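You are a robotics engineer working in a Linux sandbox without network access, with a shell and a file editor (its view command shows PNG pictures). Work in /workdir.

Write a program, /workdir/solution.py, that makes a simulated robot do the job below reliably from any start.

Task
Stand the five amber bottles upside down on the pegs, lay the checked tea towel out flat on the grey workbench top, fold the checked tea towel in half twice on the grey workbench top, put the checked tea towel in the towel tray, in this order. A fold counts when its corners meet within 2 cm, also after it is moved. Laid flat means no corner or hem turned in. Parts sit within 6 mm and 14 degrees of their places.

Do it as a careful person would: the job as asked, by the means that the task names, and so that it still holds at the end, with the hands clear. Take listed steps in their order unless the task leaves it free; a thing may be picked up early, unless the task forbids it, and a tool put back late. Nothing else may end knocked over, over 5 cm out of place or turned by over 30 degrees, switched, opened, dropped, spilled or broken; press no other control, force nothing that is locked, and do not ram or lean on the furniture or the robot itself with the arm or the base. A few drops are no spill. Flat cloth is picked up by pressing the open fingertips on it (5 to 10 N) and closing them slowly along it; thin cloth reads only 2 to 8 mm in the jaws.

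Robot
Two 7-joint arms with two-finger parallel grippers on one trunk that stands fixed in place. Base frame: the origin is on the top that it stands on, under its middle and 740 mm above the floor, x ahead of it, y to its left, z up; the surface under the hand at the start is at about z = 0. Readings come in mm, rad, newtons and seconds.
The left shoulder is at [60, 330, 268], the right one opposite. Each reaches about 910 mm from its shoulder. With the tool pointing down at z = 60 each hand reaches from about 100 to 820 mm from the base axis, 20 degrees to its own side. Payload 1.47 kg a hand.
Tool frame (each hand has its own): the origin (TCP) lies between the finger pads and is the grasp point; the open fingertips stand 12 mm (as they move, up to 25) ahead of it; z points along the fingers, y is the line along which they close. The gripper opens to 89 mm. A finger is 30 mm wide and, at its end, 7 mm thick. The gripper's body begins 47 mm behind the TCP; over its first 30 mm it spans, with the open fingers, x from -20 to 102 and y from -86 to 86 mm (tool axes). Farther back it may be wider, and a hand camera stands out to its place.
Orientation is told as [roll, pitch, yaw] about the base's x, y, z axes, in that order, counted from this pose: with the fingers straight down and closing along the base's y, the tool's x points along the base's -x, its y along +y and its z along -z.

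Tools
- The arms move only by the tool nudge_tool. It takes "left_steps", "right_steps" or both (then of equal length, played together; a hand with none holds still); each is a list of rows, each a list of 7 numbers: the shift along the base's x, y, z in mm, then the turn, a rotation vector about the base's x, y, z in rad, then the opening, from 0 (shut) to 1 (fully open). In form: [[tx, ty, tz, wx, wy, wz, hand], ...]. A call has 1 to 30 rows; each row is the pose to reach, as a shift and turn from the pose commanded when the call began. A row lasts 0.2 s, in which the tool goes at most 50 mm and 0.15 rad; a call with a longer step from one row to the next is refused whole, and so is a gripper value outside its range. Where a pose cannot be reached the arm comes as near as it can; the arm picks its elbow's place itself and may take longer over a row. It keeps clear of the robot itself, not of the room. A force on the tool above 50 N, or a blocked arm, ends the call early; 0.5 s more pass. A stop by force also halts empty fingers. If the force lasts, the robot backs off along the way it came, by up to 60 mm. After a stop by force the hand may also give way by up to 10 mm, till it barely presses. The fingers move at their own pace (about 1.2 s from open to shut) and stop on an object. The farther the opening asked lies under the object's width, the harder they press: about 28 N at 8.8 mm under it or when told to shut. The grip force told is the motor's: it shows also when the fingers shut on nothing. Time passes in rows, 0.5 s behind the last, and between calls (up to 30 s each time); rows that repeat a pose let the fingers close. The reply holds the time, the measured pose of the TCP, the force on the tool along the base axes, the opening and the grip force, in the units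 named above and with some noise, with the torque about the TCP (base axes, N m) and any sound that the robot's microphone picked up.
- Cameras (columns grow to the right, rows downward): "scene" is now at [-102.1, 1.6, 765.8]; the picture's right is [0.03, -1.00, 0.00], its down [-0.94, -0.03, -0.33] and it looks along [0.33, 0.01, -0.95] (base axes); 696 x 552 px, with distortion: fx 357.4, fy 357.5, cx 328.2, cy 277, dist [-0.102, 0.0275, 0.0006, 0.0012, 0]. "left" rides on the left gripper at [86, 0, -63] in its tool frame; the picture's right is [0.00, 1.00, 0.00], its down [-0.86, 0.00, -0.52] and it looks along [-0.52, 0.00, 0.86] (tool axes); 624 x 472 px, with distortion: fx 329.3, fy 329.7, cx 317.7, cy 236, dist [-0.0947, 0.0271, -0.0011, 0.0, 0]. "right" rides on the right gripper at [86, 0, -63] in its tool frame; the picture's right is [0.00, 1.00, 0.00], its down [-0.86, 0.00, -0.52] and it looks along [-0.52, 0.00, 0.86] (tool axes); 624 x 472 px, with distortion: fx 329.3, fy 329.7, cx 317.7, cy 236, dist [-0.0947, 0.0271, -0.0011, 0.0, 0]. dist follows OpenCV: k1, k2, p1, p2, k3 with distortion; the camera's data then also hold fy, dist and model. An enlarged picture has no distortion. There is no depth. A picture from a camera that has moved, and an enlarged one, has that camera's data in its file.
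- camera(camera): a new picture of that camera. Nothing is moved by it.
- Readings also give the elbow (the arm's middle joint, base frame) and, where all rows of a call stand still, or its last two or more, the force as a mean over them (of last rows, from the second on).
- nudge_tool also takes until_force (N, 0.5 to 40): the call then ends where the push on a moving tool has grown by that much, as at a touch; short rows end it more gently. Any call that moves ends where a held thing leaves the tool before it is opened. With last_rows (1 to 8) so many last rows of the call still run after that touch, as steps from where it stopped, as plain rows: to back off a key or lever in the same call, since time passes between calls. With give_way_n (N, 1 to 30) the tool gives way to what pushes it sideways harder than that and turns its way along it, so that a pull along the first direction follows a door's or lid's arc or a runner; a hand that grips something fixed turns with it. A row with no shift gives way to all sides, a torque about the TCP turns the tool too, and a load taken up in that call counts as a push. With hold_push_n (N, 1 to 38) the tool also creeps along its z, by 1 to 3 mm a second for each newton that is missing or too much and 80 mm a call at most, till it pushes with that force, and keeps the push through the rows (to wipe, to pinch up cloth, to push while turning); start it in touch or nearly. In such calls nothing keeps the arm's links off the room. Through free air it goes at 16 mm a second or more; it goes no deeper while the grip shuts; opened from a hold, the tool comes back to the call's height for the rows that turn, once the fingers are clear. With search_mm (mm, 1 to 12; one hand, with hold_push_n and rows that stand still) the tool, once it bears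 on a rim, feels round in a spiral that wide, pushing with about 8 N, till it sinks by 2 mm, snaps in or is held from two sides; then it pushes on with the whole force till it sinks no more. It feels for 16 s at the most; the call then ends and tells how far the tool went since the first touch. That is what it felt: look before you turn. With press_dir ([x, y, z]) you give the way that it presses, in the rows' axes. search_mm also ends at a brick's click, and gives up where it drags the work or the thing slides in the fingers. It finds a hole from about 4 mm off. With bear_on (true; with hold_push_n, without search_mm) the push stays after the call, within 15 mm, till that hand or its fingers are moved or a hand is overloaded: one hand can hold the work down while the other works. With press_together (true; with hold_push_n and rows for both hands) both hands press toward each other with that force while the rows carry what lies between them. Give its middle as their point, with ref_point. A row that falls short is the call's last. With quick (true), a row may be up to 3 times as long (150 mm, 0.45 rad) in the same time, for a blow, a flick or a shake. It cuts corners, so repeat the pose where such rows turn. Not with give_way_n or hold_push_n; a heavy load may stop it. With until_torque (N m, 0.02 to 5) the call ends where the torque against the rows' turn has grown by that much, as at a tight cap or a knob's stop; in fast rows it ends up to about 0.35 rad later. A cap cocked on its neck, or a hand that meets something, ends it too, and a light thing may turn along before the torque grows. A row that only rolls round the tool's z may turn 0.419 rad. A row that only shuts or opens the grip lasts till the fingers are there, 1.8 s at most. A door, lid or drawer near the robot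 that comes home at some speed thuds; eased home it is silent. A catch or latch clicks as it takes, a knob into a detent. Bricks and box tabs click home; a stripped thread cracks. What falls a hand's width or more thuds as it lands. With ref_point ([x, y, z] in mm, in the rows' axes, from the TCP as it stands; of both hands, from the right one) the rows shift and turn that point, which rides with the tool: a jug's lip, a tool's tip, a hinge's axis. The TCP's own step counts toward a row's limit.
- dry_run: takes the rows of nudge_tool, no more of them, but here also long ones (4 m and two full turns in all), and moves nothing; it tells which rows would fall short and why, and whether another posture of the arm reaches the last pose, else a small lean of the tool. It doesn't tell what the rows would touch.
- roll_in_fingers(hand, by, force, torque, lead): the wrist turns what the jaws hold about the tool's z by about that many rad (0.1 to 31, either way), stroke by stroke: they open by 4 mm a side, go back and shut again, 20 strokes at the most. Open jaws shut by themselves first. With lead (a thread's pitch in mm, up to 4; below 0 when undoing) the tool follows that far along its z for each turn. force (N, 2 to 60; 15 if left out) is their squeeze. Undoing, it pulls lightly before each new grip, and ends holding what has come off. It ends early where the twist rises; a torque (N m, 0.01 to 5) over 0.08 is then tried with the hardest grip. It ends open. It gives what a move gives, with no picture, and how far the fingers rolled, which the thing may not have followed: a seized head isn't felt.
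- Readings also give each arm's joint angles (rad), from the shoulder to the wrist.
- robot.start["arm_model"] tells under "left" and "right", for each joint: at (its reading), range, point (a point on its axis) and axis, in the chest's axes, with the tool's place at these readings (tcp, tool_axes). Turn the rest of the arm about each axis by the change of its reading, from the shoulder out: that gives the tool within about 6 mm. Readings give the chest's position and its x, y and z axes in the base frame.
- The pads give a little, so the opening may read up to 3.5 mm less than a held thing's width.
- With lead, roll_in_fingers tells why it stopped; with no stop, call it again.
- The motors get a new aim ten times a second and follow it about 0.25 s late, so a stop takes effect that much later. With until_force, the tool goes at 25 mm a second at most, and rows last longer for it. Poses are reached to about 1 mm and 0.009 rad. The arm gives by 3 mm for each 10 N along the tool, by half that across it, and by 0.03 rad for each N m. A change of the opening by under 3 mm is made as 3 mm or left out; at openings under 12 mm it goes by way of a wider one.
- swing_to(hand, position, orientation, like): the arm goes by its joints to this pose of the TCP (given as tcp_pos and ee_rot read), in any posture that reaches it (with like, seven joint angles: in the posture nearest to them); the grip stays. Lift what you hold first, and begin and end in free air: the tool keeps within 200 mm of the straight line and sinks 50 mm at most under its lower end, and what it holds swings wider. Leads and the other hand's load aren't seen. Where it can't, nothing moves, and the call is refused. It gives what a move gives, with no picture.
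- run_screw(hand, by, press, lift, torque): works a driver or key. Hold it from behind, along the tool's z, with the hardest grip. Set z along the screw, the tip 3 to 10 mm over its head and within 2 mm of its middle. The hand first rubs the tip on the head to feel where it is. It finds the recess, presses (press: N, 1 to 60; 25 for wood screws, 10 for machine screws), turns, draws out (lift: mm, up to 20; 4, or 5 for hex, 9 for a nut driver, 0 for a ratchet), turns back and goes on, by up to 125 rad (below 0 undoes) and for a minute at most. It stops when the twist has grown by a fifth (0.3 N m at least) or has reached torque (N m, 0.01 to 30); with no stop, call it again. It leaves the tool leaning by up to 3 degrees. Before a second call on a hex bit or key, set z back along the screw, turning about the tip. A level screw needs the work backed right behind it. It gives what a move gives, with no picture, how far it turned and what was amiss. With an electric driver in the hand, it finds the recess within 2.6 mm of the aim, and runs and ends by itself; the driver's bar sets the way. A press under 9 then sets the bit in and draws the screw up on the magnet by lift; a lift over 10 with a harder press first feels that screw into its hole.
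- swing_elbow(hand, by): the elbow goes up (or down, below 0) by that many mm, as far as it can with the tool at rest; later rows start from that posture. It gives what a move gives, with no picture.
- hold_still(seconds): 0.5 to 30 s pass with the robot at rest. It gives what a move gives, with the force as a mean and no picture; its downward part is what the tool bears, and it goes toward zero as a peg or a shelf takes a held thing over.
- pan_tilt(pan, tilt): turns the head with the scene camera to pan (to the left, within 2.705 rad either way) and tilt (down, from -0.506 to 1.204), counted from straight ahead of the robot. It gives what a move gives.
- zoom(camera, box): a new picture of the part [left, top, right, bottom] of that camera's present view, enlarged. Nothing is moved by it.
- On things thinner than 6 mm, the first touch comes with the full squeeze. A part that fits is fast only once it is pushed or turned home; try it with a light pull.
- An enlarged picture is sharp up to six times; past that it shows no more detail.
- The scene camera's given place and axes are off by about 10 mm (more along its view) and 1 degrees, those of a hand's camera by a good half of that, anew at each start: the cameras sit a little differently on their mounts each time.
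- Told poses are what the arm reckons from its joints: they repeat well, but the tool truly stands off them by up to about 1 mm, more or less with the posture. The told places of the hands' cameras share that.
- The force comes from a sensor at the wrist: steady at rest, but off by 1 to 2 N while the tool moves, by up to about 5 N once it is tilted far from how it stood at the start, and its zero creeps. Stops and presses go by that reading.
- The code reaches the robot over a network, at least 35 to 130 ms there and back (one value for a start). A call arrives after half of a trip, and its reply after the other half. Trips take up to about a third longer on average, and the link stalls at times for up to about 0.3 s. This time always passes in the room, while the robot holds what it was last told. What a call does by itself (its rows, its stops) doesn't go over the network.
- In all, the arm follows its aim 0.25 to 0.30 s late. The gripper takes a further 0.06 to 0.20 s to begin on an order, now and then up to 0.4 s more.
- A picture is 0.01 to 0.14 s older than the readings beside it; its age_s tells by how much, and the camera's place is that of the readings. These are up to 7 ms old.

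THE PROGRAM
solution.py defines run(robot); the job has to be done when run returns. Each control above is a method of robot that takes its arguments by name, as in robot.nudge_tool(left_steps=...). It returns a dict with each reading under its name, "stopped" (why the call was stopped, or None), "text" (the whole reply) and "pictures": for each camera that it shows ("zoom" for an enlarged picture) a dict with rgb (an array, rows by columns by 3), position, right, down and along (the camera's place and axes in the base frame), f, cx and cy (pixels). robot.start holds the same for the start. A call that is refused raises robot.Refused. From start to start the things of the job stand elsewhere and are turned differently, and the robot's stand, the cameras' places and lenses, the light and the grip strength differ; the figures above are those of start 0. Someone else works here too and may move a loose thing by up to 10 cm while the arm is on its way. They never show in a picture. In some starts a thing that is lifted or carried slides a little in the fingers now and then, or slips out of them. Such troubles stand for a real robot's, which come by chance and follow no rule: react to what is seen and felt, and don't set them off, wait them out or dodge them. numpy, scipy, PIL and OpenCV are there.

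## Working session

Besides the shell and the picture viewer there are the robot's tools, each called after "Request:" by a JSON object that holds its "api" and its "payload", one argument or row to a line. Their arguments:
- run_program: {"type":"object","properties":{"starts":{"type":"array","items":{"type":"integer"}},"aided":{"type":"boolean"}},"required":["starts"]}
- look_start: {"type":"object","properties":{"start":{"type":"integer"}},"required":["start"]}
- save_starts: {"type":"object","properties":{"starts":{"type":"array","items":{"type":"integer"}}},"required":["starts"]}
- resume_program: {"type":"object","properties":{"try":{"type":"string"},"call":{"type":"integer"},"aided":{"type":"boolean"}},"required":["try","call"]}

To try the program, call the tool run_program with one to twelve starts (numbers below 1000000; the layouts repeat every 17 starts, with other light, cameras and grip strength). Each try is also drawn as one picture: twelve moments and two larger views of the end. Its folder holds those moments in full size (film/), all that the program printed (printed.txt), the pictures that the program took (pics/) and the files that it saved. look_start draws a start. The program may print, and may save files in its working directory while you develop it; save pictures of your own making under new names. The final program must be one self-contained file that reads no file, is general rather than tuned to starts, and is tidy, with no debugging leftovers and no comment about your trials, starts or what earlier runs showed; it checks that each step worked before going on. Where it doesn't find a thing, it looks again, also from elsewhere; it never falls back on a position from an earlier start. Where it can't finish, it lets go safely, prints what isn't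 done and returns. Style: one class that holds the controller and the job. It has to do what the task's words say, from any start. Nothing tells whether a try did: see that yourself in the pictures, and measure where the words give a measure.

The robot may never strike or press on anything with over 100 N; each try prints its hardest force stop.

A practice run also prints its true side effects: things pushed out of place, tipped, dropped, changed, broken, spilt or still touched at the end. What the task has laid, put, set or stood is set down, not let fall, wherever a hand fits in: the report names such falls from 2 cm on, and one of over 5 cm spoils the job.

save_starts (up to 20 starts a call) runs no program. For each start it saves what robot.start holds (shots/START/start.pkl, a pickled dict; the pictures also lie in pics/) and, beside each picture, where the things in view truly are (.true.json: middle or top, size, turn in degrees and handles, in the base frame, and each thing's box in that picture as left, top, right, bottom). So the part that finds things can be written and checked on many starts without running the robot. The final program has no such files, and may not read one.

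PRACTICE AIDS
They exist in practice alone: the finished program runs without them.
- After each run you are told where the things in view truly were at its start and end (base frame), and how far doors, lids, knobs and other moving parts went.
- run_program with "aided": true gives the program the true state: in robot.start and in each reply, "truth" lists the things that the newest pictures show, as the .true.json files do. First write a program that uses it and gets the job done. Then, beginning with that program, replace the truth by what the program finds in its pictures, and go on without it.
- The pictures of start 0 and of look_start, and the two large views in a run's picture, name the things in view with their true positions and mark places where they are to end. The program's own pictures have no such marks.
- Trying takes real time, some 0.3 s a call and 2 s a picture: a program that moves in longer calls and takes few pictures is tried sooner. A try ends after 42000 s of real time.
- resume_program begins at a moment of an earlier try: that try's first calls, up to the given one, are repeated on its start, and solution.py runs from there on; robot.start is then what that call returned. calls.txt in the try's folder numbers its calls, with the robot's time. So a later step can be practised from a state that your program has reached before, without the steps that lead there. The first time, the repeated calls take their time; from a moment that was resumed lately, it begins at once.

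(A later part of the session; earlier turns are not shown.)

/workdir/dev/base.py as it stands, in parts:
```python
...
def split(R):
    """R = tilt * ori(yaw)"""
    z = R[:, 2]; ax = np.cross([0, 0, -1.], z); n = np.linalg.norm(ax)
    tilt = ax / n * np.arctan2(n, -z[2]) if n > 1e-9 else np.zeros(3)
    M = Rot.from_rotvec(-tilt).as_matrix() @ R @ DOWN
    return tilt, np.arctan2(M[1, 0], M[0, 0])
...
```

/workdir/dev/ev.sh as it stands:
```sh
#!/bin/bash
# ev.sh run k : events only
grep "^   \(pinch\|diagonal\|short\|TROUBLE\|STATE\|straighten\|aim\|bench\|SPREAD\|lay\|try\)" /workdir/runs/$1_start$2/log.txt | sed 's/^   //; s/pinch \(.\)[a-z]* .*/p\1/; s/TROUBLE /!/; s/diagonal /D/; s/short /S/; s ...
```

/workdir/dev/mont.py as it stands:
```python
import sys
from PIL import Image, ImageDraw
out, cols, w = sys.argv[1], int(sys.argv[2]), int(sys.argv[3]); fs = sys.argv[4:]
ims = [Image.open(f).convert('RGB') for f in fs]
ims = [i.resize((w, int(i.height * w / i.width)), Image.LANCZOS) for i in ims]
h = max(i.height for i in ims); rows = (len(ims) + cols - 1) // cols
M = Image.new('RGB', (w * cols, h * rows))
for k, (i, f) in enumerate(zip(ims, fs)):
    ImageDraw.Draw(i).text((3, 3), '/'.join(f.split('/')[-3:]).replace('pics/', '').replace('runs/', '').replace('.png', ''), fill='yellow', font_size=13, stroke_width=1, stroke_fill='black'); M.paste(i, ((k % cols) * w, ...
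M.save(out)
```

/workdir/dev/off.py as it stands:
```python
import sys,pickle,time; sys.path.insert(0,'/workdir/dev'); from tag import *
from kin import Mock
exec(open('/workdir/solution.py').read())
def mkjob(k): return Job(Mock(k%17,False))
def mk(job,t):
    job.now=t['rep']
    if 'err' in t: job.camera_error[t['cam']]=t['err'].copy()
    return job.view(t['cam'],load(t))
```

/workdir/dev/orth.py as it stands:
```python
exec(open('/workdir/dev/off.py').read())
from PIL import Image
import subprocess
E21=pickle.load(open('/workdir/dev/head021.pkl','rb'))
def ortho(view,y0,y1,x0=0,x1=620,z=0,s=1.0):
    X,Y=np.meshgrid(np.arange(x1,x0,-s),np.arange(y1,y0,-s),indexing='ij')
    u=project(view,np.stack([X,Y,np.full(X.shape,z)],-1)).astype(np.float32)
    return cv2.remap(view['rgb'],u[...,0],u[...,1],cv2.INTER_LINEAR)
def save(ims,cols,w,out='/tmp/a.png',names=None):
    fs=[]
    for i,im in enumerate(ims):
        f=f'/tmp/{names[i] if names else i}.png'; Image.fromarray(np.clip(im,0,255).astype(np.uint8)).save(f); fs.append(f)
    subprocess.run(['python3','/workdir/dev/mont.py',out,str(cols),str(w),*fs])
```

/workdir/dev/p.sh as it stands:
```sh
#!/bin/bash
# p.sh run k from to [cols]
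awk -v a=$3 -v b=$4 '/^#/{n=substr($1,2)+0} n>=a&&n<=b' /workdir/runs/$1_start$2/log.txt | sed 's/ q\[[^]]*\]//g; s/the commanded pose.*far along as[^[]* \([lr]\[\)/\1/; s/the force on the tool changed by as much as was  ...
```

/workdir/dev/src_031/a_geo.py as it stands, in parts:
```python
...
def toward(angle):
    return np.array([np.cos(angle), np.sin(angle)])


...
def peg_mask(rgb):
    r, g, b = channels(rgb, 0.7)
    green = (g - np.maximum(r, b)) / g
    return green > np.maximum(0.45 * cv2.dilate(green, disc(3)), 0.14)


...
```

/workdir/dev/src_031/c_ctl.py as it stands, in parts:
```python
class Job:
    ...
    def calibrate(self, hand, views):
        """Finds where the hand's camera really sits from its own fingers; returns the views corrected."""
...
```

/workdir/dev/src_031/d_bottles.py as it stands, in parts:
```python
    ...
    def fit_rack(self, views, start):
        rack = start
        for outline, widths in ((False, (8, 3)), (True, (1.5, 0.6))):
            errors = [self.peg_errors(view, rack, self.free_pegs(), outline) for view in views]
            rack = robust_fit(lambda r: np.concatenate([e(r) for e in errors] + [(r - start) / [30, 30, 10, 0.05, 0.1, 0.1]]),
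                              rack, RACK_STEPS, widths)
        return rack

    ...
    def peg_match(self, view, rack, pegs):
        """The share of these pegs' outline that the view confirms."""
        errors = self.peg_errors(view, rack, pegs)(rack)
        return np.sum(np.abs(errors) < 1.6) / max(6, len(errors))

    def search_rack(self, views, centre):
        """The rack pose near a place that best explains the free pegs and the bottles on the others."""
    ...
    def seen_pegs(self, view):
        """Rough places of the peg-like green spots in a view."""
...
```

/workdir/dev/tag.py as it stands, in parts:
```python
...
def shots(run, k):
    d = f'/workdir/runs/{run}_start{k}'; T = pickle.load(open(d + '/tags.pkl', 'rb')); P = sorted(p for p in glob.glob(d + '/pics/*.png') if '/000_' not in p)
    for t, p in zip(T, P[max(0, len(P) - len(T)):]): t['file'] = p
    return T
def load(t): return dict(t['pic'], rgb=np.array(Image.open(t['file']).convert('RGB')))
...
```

```bash
cd /workdir; for k in 88 91; do echo == $k; grep -n "^   \(rack\|filled\|cal\|TROUBLE\|close\|plan\)" runs/031_start$k/log.txt | cut -c1-170 | head -32; done
```

```text
== 88
28:   rack True [313.22, -254.51, 98.42, 2.85, -0.02, -0.02] [0.67, 0.79, 0.89]
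29:   cal [-7.24, -0.13, -0.82, 0.01, 0.01, -0.0] [312.75, -254.38, 93.86, 2.86, 0.0, -0.0]
30:   filled []
50:   plan 4 16 [22.0, -151.7]
61:   close [0.87, -0.95, 2.27, 0.0, 0.0, 0.0] 1.0
77:   rack False [313.37, -253.87, 93.66, 2.86, 0.01, -0.0] [0.75, 0.75, 0.75]
78:   filled [4]
86:   plan 3 -9.45 [14.0, -162.03]
116:   plan 3 16 [22.0, -150.03]
127:   close [0.98, -0.8, 2.57, 0.0, 0.0, 0.0] 1.0
143:   rack False [313.5, -253.81, 93.65, 2.86, 0.0, 0.0] [0.67, 0.67, 0.67]
144:   filled [4, 3]
151:   plan 2 2.6 [31.0, -169.27]
163:   close [0.17, -0.92, 2.01, 0.0, 0.0, 0.0] 1.0
179:   rack False [315.03, -249.32, 94.65, 2.78, 0.0, -0.0] [0.5, 0.5, 0.5]
180:   rack True [263.96, -238.22, 94.53, 2.85, 0.0, -0.0] [1.0, 1.0, 1.0]
181:   filled [4, 3, 2]
187:   plan 1 16 [26.0, -169.13]
213:   rack False [265.88, -230.04, 92.97, 2.77, 0.01, -0.0] [0.5, 0.5, 0.5]
214:   rack True [353.04, -221.99, 71.96, 1.83, -0.11, 0.15] [0.23, 0.27, 0.77]
223:   rack False [263.96, -238.22, 94.53, 2.85, 0.0, -0.0] [0.0, 0.0, 0.0]
224:   rack True [115.87, -233.61, 97.37, 3.57, -0.03, -0.0] [0.0, 0.0, 0.0]
234:   rack False [263.48, -238.99, 92.89, 2.86, 0.0, 0.0] [0.5, 0.5, 0.5]
235:   rack True [313.06, -254.78, 93.23, 2.88, 0.0, 0.0] [0.5, 0.5, 0.5]
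245:   rack False [218.84, -201.39, 188.95, 3.08, 0.21, -0.29] [0.0, 0.16, 0.36]
246:   rack True [422.8, -367.07, -84.82, 2.08, -0.55, 0.94] [0.0, 0.0, 0.73]
256:   rack False [261.92, -244.85, 93.08, 2.92, 0.01, -0.0] [0.5, 0.5, 0.5]
257:   rack True [315.2, -248.2, 93.55, 2.75, 0.01, -0.0] [0.5, 0.5, 0.5]
258:   TROUBLE the pegs were not found
275:   plan 1 16 [26.0, -169.13]
301:   rack False [266.08, -230.23, 93.69, 2.77, 0.01, -0.01] [0.5, 0.5, 0.5]
302:   rack True [358.06, -216.33, 94.01, 1.67, 0.0, -0.01] [0.5, 0.5, 1.0]
== 91
28:   rack True [256.12, -156.13, 101.22, 1.42, -0.03, 0.0] [0.61, 0.67, 0.68]
29:   cal [-7.46, 5.95, 4.6, -0.0, 0.0, 0.01] [255.47, -155.91, 94.07, 1.41, -0.0, -0.0]
30:   filled []
49:   plan 0 16 [22.0, -140.29]
60:   close [0.88, -0.8, 1.11, 0.0, 0.0, 0.0] 1.0
76:   rack False [255.4, -155.53, 94.02, 1.41, -0.0, 0.0] [0.75, 0.75, 0.75]
77:   filled [0]
85:   plan 1 16 [22.0, -140.67]
95:   close [1.09, -0.99, 1.31, 0.0, 0.0, 0.0] 1.0
111:   rack False [255.39, -155.1, 94.32, 1.41, -0.0, -0.0] [0.67, 0.67, 0.67]
112:   filled [0, 1]
119:   plan 2 16 [22.0, -144.17]
129:   close [0.97, -0.98, 1.31, 0.0, 0.0, 0.0] 1.0
145:   rack False [256.97, -155.52, 94.63, 1.45, -0.0, 0.0] [0.5, 0.5, 0.5]
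146:   rack True [248.33, -206.75, 94.75, 1.42, -0.0, 0.0] [1.0, 1.0, 1.0]
147:   filled [0, 1, 2]
153:   plan 3 16 [22.0, -144.27]
178:   rack False [250.24, -208.05, 94.71, 1.44, -0.0, 0.01] [0.5, 0.5, 0.5]
179:   rack True [225.95, -140.5, 95.58, 0.75, -0.0, 0.01] [0.5, 0.5, 1.0]
188:   rack False [301.8, -199.75, 94.56, 1.95, 0.01, -0.02] [0.37, 0.5, 0.5]
189:   rack True [286.92, -144.89, 54.97, 2.07, 0.01, -0.06] [0.0, 0.27, 1.0]
199:   rack False [305.48, -198.16, 93.87, 1.99, 0.0, -0.01] [0.35, 0.5, 0.5]
200:   rack True [288.25, -146.08, 62.22, 2.06, -0.02, -0.05] [0.0, 0.36, 1.0]
210:   rack False [270.95, -206.77, 94.86, 1.64, -0.0, -0.02] [0.24, 0.5, 0.5]
211:   rack True [284.21, -148.67, 60.68, 2.05, 0.08, 0.03] [0.0, 0.34, 0.86]
221:   rack False [284.13, -205.95, 94.67, 1.77, 0.0, -0.01] [0.39, 0.5, 0.5]
222:   rack True [285.22, -147.59, 51.95, 2.06, 0.08, 0.0] [0.0, 0.27, 0.86]
223:   TROUBLE the pegs were not found
240:   plan 3 16 [22.0, -144.27]
265:   rack False [253.91, -208.44, 94.52, 1.47, -0.0, 0.0] [0.5, 0.5, 0.5]
266:   rack True [225.16, -139.71, 95.4, 0.72, -0.01, 0.01] [0.5, 0.5, 1.0]
275:   rack False [271.17, -118.46, 116.41, 2.07, 0.43, -0.78] [0.16, 0.18, 0.61]
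```

```bash
cd /workdir && for k in 85 86 87 89 90 93 96 99 100; do echo -n "$k: "; dev/ev.sh 031 $k 48; done; grep "^   \(bottle\|order\|plan\|TROUBLE\|rack\)" runs/031_start95/log.txt | cut -c1-120 | head -36
```

```text
85: bench 534.6 -143.0 39 =0 pr pl D378 lay [] pr D402 lay [] pl D424 lay [(1.2, 'left', 235), (3.0, 'left', 235)] pr S222 =1 =1 =2 aim [266.01, 260.0] [15.36, 15.58] -0 =3 =0 pr pl D314 pr D304 pl D311 pr D294 pl D305 pr D459 lay [(2.6, 'left', 167), (3.3, 'left', 166), (0. pl S221 =1 =1 
86: bench 536.6 -220.85 -38 =0 pr pl D396 lay [(1.2, 'left', 201), (2.1, 'left', 200)] pr D504 lay [(0.5, 'left', 221), (1.3, 'left', 220)] pr S234 =1 =1 =2 aim [261.0, 261.0] [14.6, 14.07] 1 =3 =4 aim [335.0, 328.0] [15.4, 12.9] 8 =5 =6 
87: bench 531.6 -88.75 105 =0 pr pl D383 lay [] pr D389 lay [(2.4, 'right', 206), (3.0, 'right', 206)] pl S223 =0 pr pr pl D414 lay [] pr D498 lay [(0.6, 'left', 246), (1.3, 'left', 245), (0. pl S229 =1 =2 aim [251.0, 256.0] [15.83, 16.53] -0 =3 =4 aim [336.01, 326.0] [14.2, 11.64] 14 =5 =6 
89: bench 535.6 -47.27 111 =0 pr pl D381 lay [] pr D416 lay [(0.6, 'right', 266), (1.1, 'right', 265)] pl S272 !stopped in row 27 (right hand): the force on th =0 pr pl D244 pr D490 lay [(1.0, 'left', 210), (2.0, 'left', 209), (2. pr S212 =1 !the towel's edge was missed =2 aim [273.37, 274.92] [45.22, 17.19] 10 =3 =4 aim [336.0, 333.02] [13.91, 19.83] -4 =5 =6 
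90: bench 537.6 -127.0 55 =0 pr pl D364 lay [] pr D472 lay [(1.2, 'right', 193), (2.2, 'right', 192)] pl S201 =1 =2 aim [263.96, 264.0] [16.3, 16.97] -6 =3 =4 aim [338.0, 336.0] [15.58, 20.83] 0 =5 =6 
93: bench 537.6 -241.0 -59 =0 pr pl pl pl D394 lay [] pr D398 lay [] pl pl D430 lay [] pr D410 lay [(2.0, 'right', 186), (2.5, 'right', 186)] pl S192 =0 pr pl D455 lay [(0.9, 'left', 205), (1.9, 'left', 203), (0. pl S212 =1 =2 !the towel's edge was missed =2 !the towel's edge was missed =2 !the towel's edge was missed =2 aim [257.78, 255.0] [18.95, 11.06] 1 =3 =4 aim [328.9, 331.01] [12.29, 18.53] -14 =0 pr pl D207 pr D420 lay [(0.7, 'left', 252), (1.1, 'left', 252)] pr S275 =2 aim [259.18, 259.0] [13.5, 9.5] 7 =3 =4 aim [323.0, 320.28] [12.23, 12.73] -13 !stopped in row 8 (left hand): the held thing le 
96: bench 534.6 -202.0 -20 =0 pr pr pl D495 lay [(0.6, 'left', 259), (1.3, 'left', 258)] pr S265 =2 aim [254.0, 249.0] [19.37, 16.73] 15 =3 =4 aim [337.0, 328.0] [13.15, 15.41] 6 =5 =6 
99: bench 535.6 -215.0 -33 =0 pr pr pl D476 lay [(0.7, 'left', 253), (1.1, 'left', 253), (0. pl S252 =1 =2 aim [257.03, 259.0] [15.29, 17.74] 2 =3 =4 aim [335.11, 327.0] [13.39, 13.0] 7 =5 =6 
100: bench 535.6 -42.07 111 =0 pr pl D406 lay [(1.4, 'left', 198), (2.2, 'left', 198)] pr D503 lay [(0.5, 'left', 256), (1.1, 'left', 257)] pr S234 =1 =2 aim [267.0, 261.0] [16.18, 17.37] 0 =3 =4 aim [334.0, 331.0] [14.63, 12.85] 5 =5 =6 
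   rack True [225.78, -205.87, 95.3, 0.11, -0.01, -0.01] [0.76, 0.88, 1.0]
   bottle [373.58, -376.66, -0.06, 0.01] 26.5 0.36
   bottle [383.06, -170.55, -0.05, 0.25] 26.5 0.25
   bottle [381.06, -219.34, -0.05, 0.28] 26.5 0.28
   bottle [375.88, -322.38, -0.05, 0.26] 26.5 0.28
   bottle [378.42, -271.07, -0.04, 0.26] 26.5 0.28
   order [0, 1, 2, 3, 4] [16, 16, 16, 16, 16]
   order [4, 3, 2, 1, 0] [16.0, 12.0, 12.0, -0.0, -0.0]
   order [0, 1, 2, 3, 4] [16, 16, 16, 16, 16]
   order [4, 3, 2, 1, 0] [16.0, -1.0, 12.0, 16.0, 16.0]
   bottle [379.15, -271.63, -0.04, 0.06] 26.5 0.43
   bottle [374.09, -377.3, -0.05, 0.13] 26.5 0.36
   bottle [376.91, -323.4, -0.04, 0.12] 26.5 1.13
   plan 0 16 [22.0, -125.62]
   bottle [382.86, -170.52, -0.05, 0.24] 26.5 0.25
   bottle [380.78, -219.59, -0.04, 0.23] 26.5 0.31
   bottle [378.36, -271.13, -0.05, 0.14] 26.5 0.26
   bottle [375.83, -322.57, -0.05, 0.23] 26.5 0.3
   bottle [279.62, -368.06, -0.07, 0.06] 26.5 0.27
   order [0, 1, 2, 3, 4] [-36.0, 16.0, 16.0, 16.0, 16.0]
   order [4, 3, 2, 1, 0] [-36.0, 12.0, 12.0, -1.0, -1.0]
   order [0, 1, 2, 3, 4] [16.0, 16.0, 16.0, 16.0, -36.0]
   order [4, 3, 2, 1, 0] [16.0, -1.0, 12.0, 16.0, -36.0]
   bottle [383.51, -170.63, -0.05, 0.17] 26.5 0.21
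   bottle [381.19, -219.31, -0.05, 0.17] 26.5 0.21
   bottle [378.55, -271.08, -0.05, 0.15] 26.5 0.34
   bottle [376.32, -322.56, -0.05, 0.19] 26.5 0.27
   bottle [280.07, -368.05, -0.07, 0.19] 26.5 0.28
   order [0, 1, 2, 3, 4] [-36.0, 16.0, 16.0, 16.0, 16.0]
   order [4, 3, 2, 1, 0] [-36.0, 12.0, 12.0, -0.0, -0.0]
   order [0, 1, 2, 3, 4] [16.0, 16.0, 16.0, 16.0, -36.0]
   order [4, 3, 2, 1, 0] [16.0, -0.0, 12.0, 16.0, -36.0]
   bottle [383.26, -170.8, -0.05, 0.28] 26.5 0.36
   bottle [380.76, -219.74, -0.05, 0.2] 26.5 0.26
   bottle [378.28, -271.32, -0.05, 0.13] 26.5 0.27
   bottle [375.8, -322.57, -0.05, 0.24] 26.5 0.26
```

```bash
cd /workdir && cat dev/fl.py | cut -c1-220; cat dev/raw.py | cut -c1-200; dev/p.sh 031 95 34 62 170 | grep -v "^   \(bottle\|order\)"; for k in 86 87 89 90 96 99 100; do awk '/^#/{for(i=1;i<=NF;i++) if($i~/^r[0-9]+$/){s+=substr($i,2)}} END{printf "%d ", s/60}' runs/031_start$k/log.txt; done
```

```text
"""fl.py run caller nth starts: towel pictures of a caller with outline, corners and truth"""
exec(open('/workdir/dev/tm.py').read().split("if __name__")[0])
import re
def lane(run,k):
    l=[x for x in open(f'/workdir/runs/{run}_start{k}/log.txt') if x.startswith('   bench')][0]; return float(l.split()[1]), float(l.split()[-1])
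def truth(t):
    c=[x for x in t['truth'] if 'checked' in x['name'] and 'own_corners' in x]
    return np.array(c[0]['own_corners']) if c else None
def panel(run,k,t,g,sheet=False,x0=100,x1=620,hw=260):
    j=mkjob(k); e,y=lane(run,k); y=int(y); p=plan_view(mk(j,t)); tw=towel_view(p,g,e); im=draw(p,tw,y,sheet,x0,x1,hw); c=truth(t)
    if c is not None:
        for i,q in enumerate(c): cv2.putText(im,str(i),(int(y+hw-1-q[1])-5,int(x1-1-q[0])+5),0,.7,(255,0,255) if q[2]<30 else (0,255,255),2)
    return im
def grey_of(run,k):
    T=shots(run,k); return bench_grey(mk(mkjob(k),[t for t in T if t['tag']=='survey_bench'][0]))
if __name__=='__main__':
    run=sys.argv[1]; ims=[]; names=[]
    for a in sys.argv[4:]:
        k,ns=a.split(':'); k=int(k); T=shots(run,k); g=grey_of(run,k)
        for n in ns.split(','):
            t=[t for t in T if t['n']==int(n)][0]; sh=sys.argv[3]=='s'; ims.append(panel(run,k,t,g,sh,20 if sh else 100)); names.append(f'{k}#{n}')
    save(ims,int(sys.argv[2]),min(520,1900//int(sys.argv[2])),names=names)
"""raw.py run cols w k:n,n ... : the pictures as taken"""
import sys,subprocess; sys.path.insert(0,'/workdir/dev'); from tag import *
fs=[]
for a in sys.argv[4:]:
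    k,ns=a.split(':'); T=shots(sys.argv[1],k)
    for n in ns.split(','):
        f=f'/tmp/{k}_{n}.png'; Image.open([t for t in T if t['n']==int(n)][0]['file']).save(f); fs.append(f)
subprocess.run(['python3','/workdir/dev/mont.py','/tmp/a.png',sys.argv[2],sys.argv[3],*fs])
#34 pick_bottle camer t=45.8  
   plan 0 16 [22.0, -125.62]
#35 straddle nudge t=47.7  r[388.4, -377.8, 90.2][-0.00, 0.38, 3.08] F[-0.1, 0.4, -0.8] w42.2
#36 straddle nudge t=50.5  r[388.3, -378.1, 44.9][0.00, 0.38, 3.08] F[-0.2, 0.4, -0.9] w42.2
#37 take_bottle nudge t=52.0  r[388.4, -378.5, 44.8][0.00, 0.38, 3.09] F[-0.3, 0.3, -0.5] w0.0
#38 take_bottle nudge t=53.6  r[388.5, -378.6, 45.7][0.00, 0.38, 3.09] F[0.1, 0.2, -0.6] w42.5
#39 rise nudge t=56.4  r[388.5, -378.5, 250.1][-0.00, 0.00, 3.09] F[0.2, -0.3, -0.2] w42.5
#40 rise nudge t=57.4  r[388.6, -378.5, 249.8][-0.00, 0.00, 3.09] F[0.1, -0.3, -0.2] w42.5
#41 stand_bottles nudge t=59.0  r[388.5, -378.4, 249.7][0.00, 0.00, 3.09] F[-0.1, 0.0, -0.2] w88.8
#42 find_bottles camer t=59.0  
#43 find_bottles nudge t=60.5  r[393.6, -268.3, 249.8][-0.00, 0.0, 3.13] F[-0.2, -0.5, -0.1] w88.8
#44 find_bottles camer t=60.5  
#45 pick_bottle swing t=64.7  r[296.6, -369.1, 239.9][0.02, -0.29, 3.06] F[0.3, -0.3, 0.5] w88.8
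#46 pick_bottle swing t=65.5  r[296.7, -369.1, 239.8][0.02, -0.29, 3.06] F[0.1, -0.4, 0.5] w88.8
#47 pick_bottle nudge t=66.7  r[296.6, -369.4, 168.3][0.00, 0.02, 3.06] F[-0.4, -0.5, 0.2] w50.0
#48 pick_bottle swing t=67.5  r[296.7, -368.7, 167.9][0.01, 0.02, 3.06] F[0.0, -0.2, -0.2] w50.0
#49 rise swing t=68.3  r[296.7, -368.7, 167.9][0.01, 0.02, 3.06] F[-0.1, -0.1, -0.4] w50.0
#50 rise swing t=69.1  r[296.7, -368.7, 167.9][0.01, 0.02, 3.06] F[0.0, -0.3, -0.1] w50.0
#51 stand_bottles nudge t=70.9  r[296.7, -368.7, 167.9][0.01, 0.02, 3.06] F[-0.4, -0.2, -0.1] w88.8
#52 find_bottles camer t=70.9  
#53 find_bottles nudge t=72.8  r[396.4, -272.3, 250.3][0.00, 0.00, -3.14] F[-0.2, -0.2, -0.3] w88.8
#54 find_bottles camer t=72.8  
#55 pick_bottle swing t=77.8  r[297.4, -369.2, 239.9][0.02, -0.30, 3.06] F[0.4, -0.4, 0.4] w88.8
#56 pick_bottle swing t=79.4  r[297.5, -369.2, 240.0][0.02, -0.30, 3.06] F[0.0, -0.2, 0.6] w88.8
#57 pick_bottle nudge t=80.6  r[297.1, -368.9, 167.7][0.00, 0.02, 3.06] F[-0.1, -0.2, 0.0] w50.0
#58 pick_bottle swing t=81.4  r[296.8, -368.7, 167.5][0.00, 0.02, 3.07] F[0.0, -0.2, 0.0] w50.0
#59 rise swing t=82.2  r[296.8, -368.8, 167.5][0.00, 0.02, 3.06] F[-0.1, -0.3, 0.0] w50.0
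#60 rise swing t=83.0  r[296.8, -368.8, 167.5][0.00, 0.02, 3.06] F[0.0, -0.1, -0.1] w50.0
#61 stand_bottles nudge t=84.5  r[296.8, -368.8, 167.5][0.00, 0.02, 3.06] F[0.0, -0.2, -0.1] w88.8
#62 find_bottles camer t=84.5  
110 150 164 113 92 100 104 
```

```bash
cd /workdir && cat dev/tm.py | cut -c1-200 | head -24; python3 - <<'EOF'
import pickle
for k in (88,91):
    T=pickle.load(open(f'/workdir/runs/031_start{k}/tags.pkl','rb')); print(k,[(t['n'],t['tag'][:9]) for t in T if t['tag']!='calibrate_head'][:6])
EOF
grep -h "^   rack True" runs/029_start*/log.txt runs/031_start*/log.txt | awk '!s[$0]++' | wc -l; for d in runs/029_start* runs/031_start*; do echo -n "${d: -3} "; grep -m1 "^   rack" $d/log.txt | sed 's/.*\] \[/[/' | tr '\n' ' '; done
```

```text
"""tm.py run tags starts : towel outlines, corners"""
exec(open('/workdir/dev/orth.py').read())
def bench_grey(view):
    p=plan_view(view); return usual_grey(p[300:1100,280:500])
def crop(im,y0,y1,x0=20,x1=620): return np.ascontiguousarray(im[y0+600:y1+600,x0:x1].transpose(1,0,2)[::-1,::-1])
def draw(p,tw,y,sheet=False,x0=20,x1=620,hw=230):
    im=crop(p,y-hw,y+hw,x0,x1); px=lambda q:(int(round(y+hw-1-q[1])),int(round(x1-1-q[0])))
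    if tw is None: return im
    for q in tw['outline']: cv2.circle(im,px(q),0,(0,255,0))
    if sheet:
        for q in fit_sheet(tw)[0]: cv2.circle(im,px(q),3,(0,0,255))
    else:
        for d,t,a in outline_corners(tw):
            if d<4: cv2.line(im,px(t),px(t+25*toward(a)),(0,0,255),2); cv2.putText(im,'%.1f'%d,px(t-14*toward(a)),0,.6,(255,255,0),2)
    return im
if __name__=='__main__':
    run,tags=sys.argv[1:3]; ims=[]; names=[]
    for k in map(int,sys.argv[3:]):
        j=mkjob(k); T=shots(run,k); v=mk(j,[t for t in T if t['tag'] in('scene','bench')][0]); g=bench_grey(v); e=bench_edge(plan_view(v),g)
        for tag in tags.split(','):
            for t in [t for t in T if t['tag']==tag][-1:]:
                p=plan_view(mk(j,t)); tw=towel_view(p,g,e); y=YC[k%17]
                ims.append(draw(p,tw,y,tag in('rough','flat','fold1','fold2','lower'),*((120,560) if tag in('heap','tip','laid') else (20,620)))); names.append(f'{k}{tag}')
    save(ims,min(6,len(ims)),330 if len(ims)>4 else 460,names=names)
88 [(19, 'find_rack'), (22, 'survey_ra'), (24, 'survey_ra'), (26, 'survey_ra'), (27, 'find_bott'), (29, 'find_bott')]
91 [(19, 'find_rack'), (22, 'survey_ra'), (24, 'survey_ra'), (26, 'survey_ra'), (27, 'find_bott'), (29, 'find_bott')]
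101
t51 [0.72, 0.95, 1.0] t52 [1.0, 1.0, 1.0] t53 [0.99, 1.0, 1.0] t54 [1.0, 1.0, 1.0] t55 [0.94, 1.0, 1.0] t57 [0.93, 1.0, 1.0] t59 [1.0, 1.0, 1.0] t61 [0.92, 0.93, 1.0] t62 [0.87, 0.94, 0.99] t63 [1.0, 1.0, 1.0] t64 [1.0, 1.0, 1.0] t66 [0.81, 1.0, 1.0] 100 [1.0, 1.0, 1.0] t85 [0.72, 0.89, 1.0] t86 [1.0, 1.0, 1.0] t87 [0.72, 0.91, 0.92] t88 [0.67, 0.79, 0.89] t89 [0.99, 1.0, 1.0] t90 [1.0, 1.0, 1.0] t91 [0.61, 0.67, 0.68] t93 [0.77, 0.94, 1.0] t95 [0.76, 0.88, 1.0] t96 [0.93, 0.99, 1.0] t99 [1.0, 1.0, 1.0] 
```

```bash
cd /workdir && cat dev/orth.py | cut -c1-220 | head -20; cat > /tmp/t.py <<'EOF'
import sys; sys.argv=['x']
exec(open('/workdir/dev/fl.py').read().split('\nif __name__')[0])
ims=[]
for k in (88,91):
    T=[t for t in shots('031',k) if t['tag']=='survey_rack'][:3]
    j=mkjob(k); j.log=lambda *a: None
    views=j.calibrate('right',[mk(j,t) for t in T]); print(j.camera_error['right'])
    centre=np.median(j.seen_pegs(mk(j,[t for t in shots('031',k) if t['tag']=='find_rack'][0])),0); print('centre',centre)
    start=j.search_rack(views,centre); print(start)
    for shift in (0,-52,52):
        f=j.fit_rack(views,start+np.r_[shift*toward(start[3]),np.zeros(4)]); print(f.round(2),[[round(j.peg_match(v,f,[p]),1) for p in range(5)] for v in views])
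    for v in views:
        im=v['rgb'].copy(); im[peg_mask(v['rgb'])]=(255,0,255); ims.append(im)
save(ims,3,600)
EOF
python3 /tmp/t.py
```

```text
exec(open('/workdir/dev/off.py').read())
from PIL import Image
import subprocess
E21=pickle.load(open('/workdir/dev/head021.pkl','rb'))
def ortho(view,y0,y1,x0=0,x1=620,z=0,s=1.0):
    X,Y=np.meshgrid(np.arange(x1,x0,-s),np.arange(y1,y0,-s),indexing='ij')
    u=project(view,np.stack([X,Y,np.full(X.shape,z)],-1)).astype(np.float32)
    return cv2.remap(view['rgb'],u[...,0],u[...,1],cv2.INTER_LINEAR)
def save(ims,cols,w,out='/tmp/a.png',names=None):
    fs=[]
    for i,im in enumerate(ims):
        f=f'/tmp/{names[i] if names else i}.png'; Image.fromarray(np.clip(im,0,255).astype(np.uint8)).save(f); fs.append(f)
    subprocess.run(['python3','/workdir/dev/mont.py',out,str(cols),str(w),*fs])
[-6.267 -0.044  0.512  0.01  -0.007 -0.001]
centre [ 264.694 -238.652   65.   ]
[ 264.694 -238.652   90.       2.88     0.       0.   ]
[ 263.15 -239.86   98.57    2.86   -0.01   -0.02] [[np.float64(0.0), np.float64(0.5), np.float64(0.8), np.float64(0.9), np.float64(0.7)], [np.float64(0.0), np.float64(0.6), np.float64(1.0), np.float64(1.0), np.float64(1.0)], [np.float64(1.0), np.float64(1.0), np.float64(1.0), np.float64(0.5), np.float64(0.2)]]
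[ 313.22 -254.51   98.42    2.85   -0.02   -0.02] [[np.float64(0.0), np.float64(0.0), np.float64(0.5), np.float64(1.0), np.float64(0.8)], [np.float64(0.0), np.float64(0.0), np.float64(0.7), np.float64(1.0), np.float64(1.0)], [np.float64(0.0), np.float64(1.0), np.float64(1.0), np.float64(1.0), np.float64(0.4)]]
[ 213.43 -225.36   99.23    2.86   -0.     -0.01] [[np.float64(0.8), np.float64(1.0), np.float64(1.0), np.float64(0.5), np.float64(0.0)], [np.float64(0.5), np.float64(1.0), np.float64(1.0), np.float64(1.0), np.float64(0.0)], [np.float64(0.9), np.float64(1.0), np.float64(0.7), np.float64(0.2), np.float64(0.0)]]
[-6.353  5.766  6.197  0.002 -0.019  0.003]
centre [ 250.143 -206.649   65.   ]
[ 244.143 -206.649   90.       1.44     0.       0.   ]
[ 248.29 -207.44  100.89    1.42   -0.03    0.01] [[np.float64(0.1), np.float64(0.3), np.float64(0.9), np.float64(1.0), np.float64(1.0)], [np.float64(0.3), np.float64(0.7), np.float64(1.0), np.float64(0.8), np.float64(0.0)], [np.float64(0.9), np.float64(0.9), np.float64(0.7), np.float64(0.5), np.float64(0.5)]]
[ 240.7  -257.62  101.48    1.41   -0.04    0.01] [[np.float64(0.0), np.float64(0.1), np.float64(0.4), np.float64(1.0), np.float64(0.9)], [np.float64(0.0), np.float64(0.9), np.float64(1.0), np.float64(0.9), np.float64(0.3)], [np.float64(0.1), np.float64(0.6), np.float64(0.7), np.float64(0.7), np.float64(0.5)]]
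[ 256.12 -156.13  101.22    1.42   -0.03    0.  ] [[np.float64(0.2), np.float64(0.8), np.float64(1.0), np.float64(1.0), np.float64(0.0)], [np.float64(0.4), np.float64(1.0), np.float64(1.0), np.float64(0.1), np.float64(0.0)], [np.float64(1.0), np.float64(0.8), np.float64(0.5), np.float64(0.5), np.float64(0.0)]]
```

View /tmp/a.png

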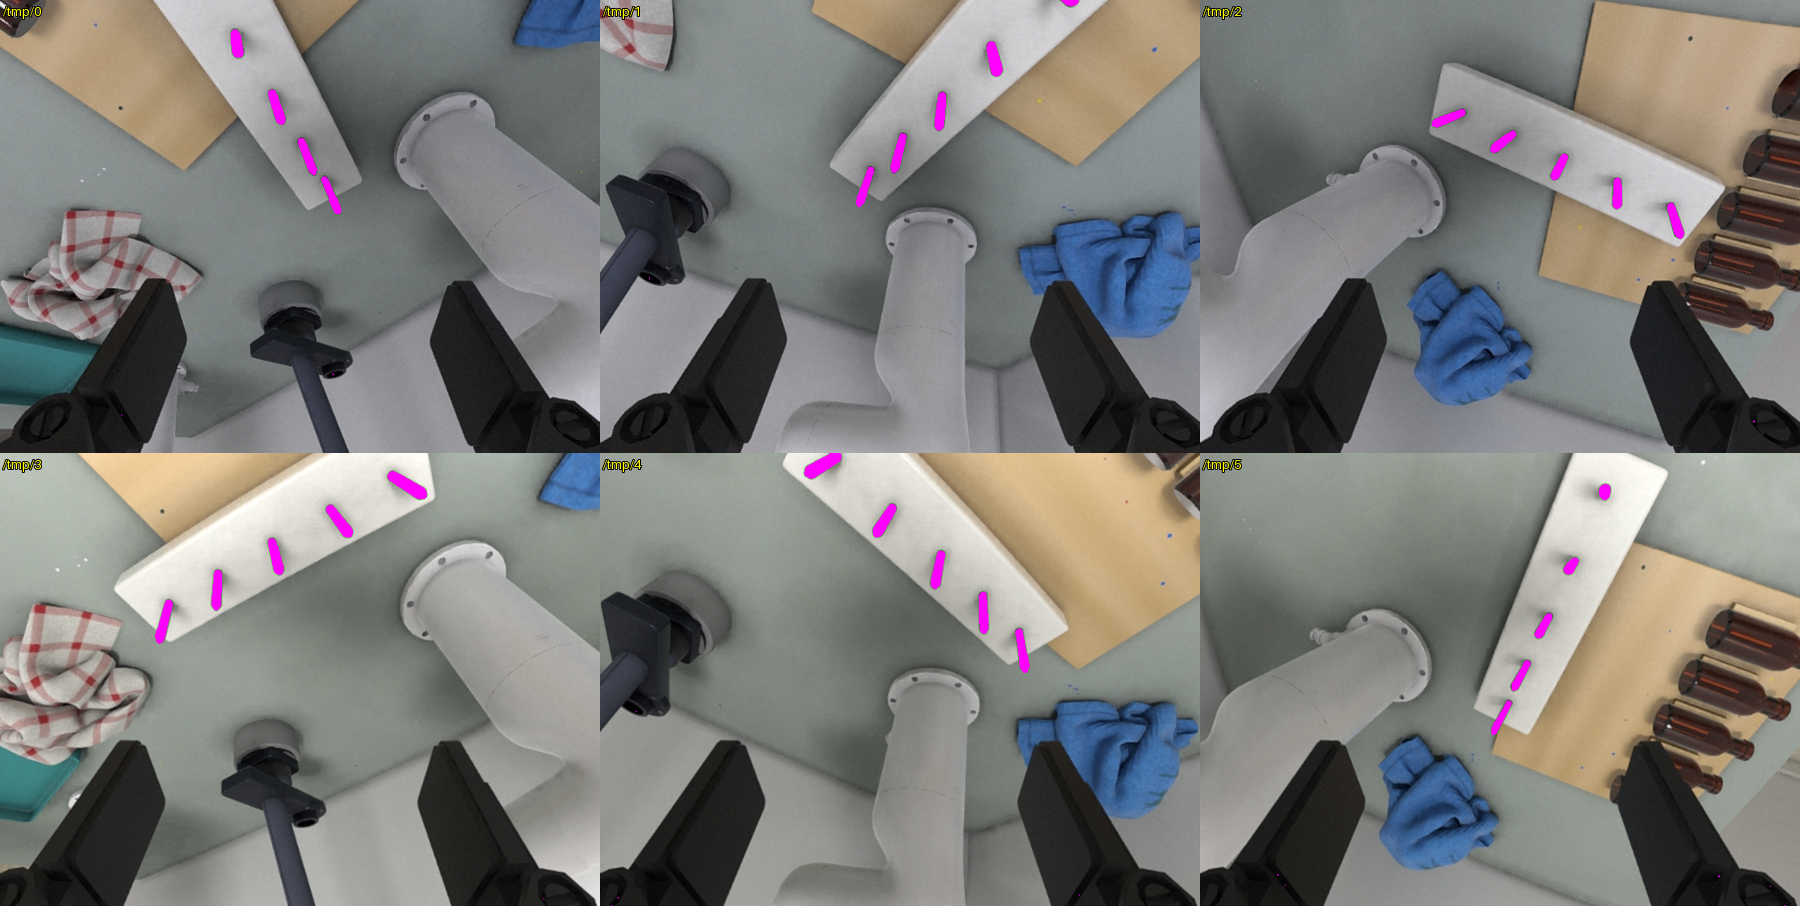

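```bash
cd /workdir && grep -n "^   \(STATE\|state\|TROUBLE\|push\|aim\)" runs/031_start85/log.txt | head -24 | cut -c1-190; grep -n "^#" runs/031_start85/log.txt | grep -i "press_al\|turn_towel\|see_towel" | awk -F: '$1>330 && $1<480' | cut -c1-20 | tr '\n' ' '; echo; grep -n "^   \(STATE\|state\|TROUBLE\|push\|aim\)" runs/031_start93/log.txt | tail -n +7 | cut -c1-170
```

```text
227:   state 2 [[133, 33], [332, -15], [359, 194], [214, 245]] [204.5, 210.1, 153.4, 227.4] [21.9, 14.3, 12.6, 9.9]
228:   STATE 0
327:   state 2 [[125, -110], [547, -123], [552, 199], [89, 182]] [422.3, 322.8, 463.3, 294.1] [12.2, 8.4, 4.5, 22.6]
328:   STATE 1
331:   push [14.15, 15.13] 0.0
345:   state 2 [[52, -117], [505, -148], [526, 168], [69, 200]] [454.4, 316.3, 458.0, 317.6] [3.2, 3.1, 10.4, 1.7]
346:   STATE 1
349:   push [-10.6, -26.6] 17.21
354:   push [17.4, 12.88] 0.0
368:   state 2 [[70, -120], [529, -113], [524, 205], [68, 196]] [459.4, 318.1, 455.9, 316.8] [0.9, 4.3, 2.1, 8.4]
369:   STATE 2
372:   push [-10.6, -6.32] 0.0
377:   push [14.94, 16.27] 0.0
385:   aim [266.01, 260.0] [15.36, 15.58] -0.39
394:   state 3 [[259, -113], [488, -118], [492, 203], [263, 205]] [229.1, 321.2, 229.2, 318.1] [0.3, 0.4, -0.1, 10.9]
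395:   STATE 3
408:   state 4 [[212, -72], [542, -69], [538, 156], [212, 155]] [330.1, 225.1, 325.9, 226.5] [2.2, 2.6, 2.5, 0.1]
409:   STATE 0
549:   state 2 [[117, -98], [513, -128], [549, 157], [98, 182]] [397.1, 287.2, 451.9, 280.7] [4.8, -1.0, 7.2, 6.8]
550:   STATE 1
553:   push [11.1, -14.38] 12.92
558:   push [18.76, 16.24] 0.0
572:   state 2 [[45, -98], [496, -140], [526, 139], [72, 184]] [453.4, 280.8, 456.8, 283.4] [-1.0, -3.9, -0.1, 4.5]
573:   STATE 1
344:#268 see_towel z 353:#274 see_towel z 367:#287 see_towel z 376:#293 see_towel z 384:#300 see_towel z 393:#308 see_towel z 398:#310 press_along 399:#311 press_along 400:#312 press_along 401:#313 press_along 402:#314 press_along 404:#316 turn_towel  407:#319 see_towel z 412:#321 see_towel z 422:#330 see_towel z 425:#333 see_towel z 428:#336 see_towel z 441:#347 see_towel z 444:#350 see_towel z 447:#353 see_towel z 460:#364 see_towel z 463:#367 see_towel z 466:#370 see_towel z 479:#381 see_towel z 
417:   push [18.4, 1.38] 17.55
422:   push [18.34, 10.77] 0.0
436:   state 2 [[70, -217], [537, -221], [537, 95], [71, 100]] [467.5, 315.6, 465.7, 317.4] [0.8, 0.4, 1.2, 2.1]
437:   STATE 2
440:   push [0.26, -0.01] 0.0
445:   push [12.51, 0.39] 0.0
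450:   push [15.51, 1.4] 0.0
456:   TROUBLE the towel's edge was missed
462:   state 3 [[78, -206], [534, -225], [557, 89], [94, 111]] [456.8, 315.2, 463.5, 316.9] [2.2, 0.3, -1.4, 1.4]
463:   STATE 2
466:   push [19.4, 1.4] 0.0
471:   push [18.43, 3.4] 0.0
476:   push [19.6, 4.2] 0.0
482:   TROUBLE the towel's edge was missed
488:   state 3 [[80, -206], [537, -225], [558, 90], [95, 111]] [458.3, 315.9, 463.4, 317.3] [2.0, -0.7, -1.7, 1.5]
489:   STATE 2
492:   push [20.36, 3.4] 0.0
497:   push [19.4, 5.1] 0.0
502:   push [18.7, 6.4] 0.0
508:   TROUBLE the towel's edge was missed
514:   state 3 [[82, -208], [540, -225], [558, 91], [95, 110]] [458.0, 316.4, 463.2, 317.6] [1.4, -0.6, -1.8, 1.5]
515:   STATE 2
518:   push [20.7, 4.87] 0.0
523:   push [20.4, 6.37] 0.0
528:   push [19.4, 11.24] 0.0
536:   aim [257.78, 255.0] [18.95, 11.06] 1.21
545:   state 3 [[255, -220], [482, -227], [491, 93], [258, 100]] [227.5, 320.2, 232.5, 319.6] [0.7, 1.1, 0.3, 4.9]
546:   STATE 3
559:   state 4 [[214, -171], [541, -167], [537, 62], [212, 55]] [327.8, 229.0, 325.6, 225.6] [1.7, -1.1, 6.1, 0.6]
560:   STATE 4
563:   push [3.4, 0.4] 0.0
568:   push [14.47, 14.23] 0.0
576:   aim [328.9, 331.01] [12.29, 18.53] -14.05
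585:   state 5 [[323, -180], [484, -190], [524, 37], [335, 49]] [161.3, 230.6, 189.6, 229.9] [1.9, 0.5, 18.6, 1.2]
586:   STATE 0
655:   state 2 [[82, -213], [536, -238], [541, 80], [85, 96]] [455.0, 318.5, 455.8, 308.6] [-3.5, 1.6, 2.4, 6.2]
656:   STATE 2
659:   push [6.06, 0.36] 7.84
664:   push [15.4, 5.06] 1.34
669:   push [16.41, 9.4] 0.0
677:   aim [259.18, 259.0] [13.5, 9.5] 7.1
686:   state 3 [[260, -223], [484, -223], [484, 99], [255, 95]] [223.9, 321.7, 228.6, 318.0] [0.4, 0.9, 1.5, 5.8]
687:   STATE 3
700:   state 4 [[217, -175], [541, -165], [534, 59], [211, 48]] [324.1, 224.5, 323.3, 223.2] [3.6, -1.1, 6.3, 0.6]
701:   STATE 4
704:   push [-3.14, 2.04] 0.0
709:   push [12.4, 14.36] 0.0
717:   aim [323.0, 320.28] [12.23, 12.73] -13.8
719:   TROUBLE stopped in row 8 (left hand): the held thing left the tool; the commanded pose is now the measured one
```

```bash
cd /workdir && n=$(awk 'NR<=445 && /^#/{n=substr($1,2)} END{print n}' runs/031_start93/log.txt); dev/p.sh 031 93 $((n-5)) $((n+10)) 215 | sed 's/\[\([-0-9., ]*\)\] F/ F/g'; echo; n=$(awk 'NR<=377 && /^#/{n=substr($1,2)} END{print n}' runs/031_start85/log.txt); dev/p.sh 031 85 $((n-4)) $((n)) 215 | sed 's/\[\([-0-9., ]*\)\] F/ F/g'
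```

```text
#344 push_out swing t=706.4  l[507.7, 131.7, 234.9] F[0.0, 0.1, 0.3] w22.1
#345 push_out swing t=707.4  r[507.3, -247.6, 234.0] F[-0.6, 1.0, 0.8] w22.1
   push [0.26, -0.01] 0.0
#346 together nudge t=710.4  l[483.0, 66.2, 32.0] F[0.1, -0.1, 0.3] w16.0 r[482.4, -195.7, 34.0] F[0.1, 0.9, 1.0] w16.0
#347 slide nudge t=712.6  l[498.8, 65.0, 27.0] F[-0.9, -0.7, 3.7] w16.0 r[499.3, -195.4, 26.5] F[-0.9, 0.2, 3.5] w15.5
#348 together nudge t=714.0  l[498.4, 66.2, 135.1] F[0.1, -0.1, 0.0] w16.0 r[499.0, -195.9, 135.6] F[-0.1, 1.0, 0.7] w16.0
#349 see_towel zoom t=714.0  
   push [12.51, 0.39] 0.0
#350 together nudge t=716.1  l[482.7, 64.6, 31.8] F[0.1, -0.1, 0.2] w16.0 r[482.5, -196.7, 32.5] F[-0.4, 0.8, 0.8] w16.0
#351 slide nudge t=718.1  l[487.1, 63.5, 27.1] F[-1.4, -0.4, 5.1] w15.5 r[498.5, -197.0, 26.8] F[0.0, 1.2, 3.2] w16.0
#352 together nudge t=719.5  l[486.2, 64.6, 133.5] F[0.2, -0.1, -0.3] w16.0 r[497.6, -197.0, 135.4] F[-0.2, 0.8, 1.2] w16.0
#353 see_towel zoom t=719.5  
   push [15.51, 1.4] 0.0
#354 together nudge t=722.0  l[551.2, 63.6, 65.9] F[0.1, 0.1, 0.0] w80.0 r[551.8, -197.6, 65.3] F[0.1, 0.1, 0.5] w80.4
#355 together nudge t=724.8  l[514.2, 64.5, 41.7] F[0.2, 0.0, 0.4] w80.0 r[513.7, -198.0, 41.4] F[0.0, -0.1, 0.5] w80.4
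#356 together nudge t=727.0  l[551.6, 63.3, 27.5] F[-1.0, 0.2, 4.9] w2.1 r[551.9, -198.1, 25.4] F[-0.2, -0.3, 0.8] w0.0
#357 drop_hem nudge t=729.6  l[570.8, 64.3, 53.9] F[-0.4, 0.1, -0.3] w22.1 r[572.0, -198.2, 55.6] F[-0.3, 0.1, 0.5] w22.1
#358 ascend nudge t=731.8  l[571.1, 64.6, 181.4] F[0.2, 0.0, 0.1] w22.1 r[571.3, -197.8, 180.4] F[-0.2, 0.5, 1.4] w22.1
   TROUBLE the towel's edge was missed
#359 let_go nudge t=734.1  l[571.1, 64.3, 256.7] F[0.2, 0.1, 0.1] w50.0

#289 push_out swing t=545.5  r[503.9, -151.5, 234.4] F[0.2, 0.2, 0.4] w22.0
   push [-10.6, -6.32] 0.0
#290 together nudge t=548.8  l[469.2, 177.4, 32.7] F[0.0, 0.1, 0.4] w15.5 r[474.1, -85.7, 33.4] F[0.5, 0.2, 0.4] w16.0
#291 slide nudge t=551.2  l[496.2, 176.7, 26.3] F[-1.4, 0.2, 4.9] w15.5 r[496.8, -84.5, 26.9] F[-1.4, -0.3, 5.9] w16.0
#292 together nudge t=552.8  l[495.9, 177.2, 134.6] F[0.0, 0.1, 0.3] w15.5 r[496.4, -85.3, 134.2] F[0.2, 0.0, 0.1] w16.0
#293 see_towel zoom t=552.8  
   push [14.94, 16.27] 0.0
```

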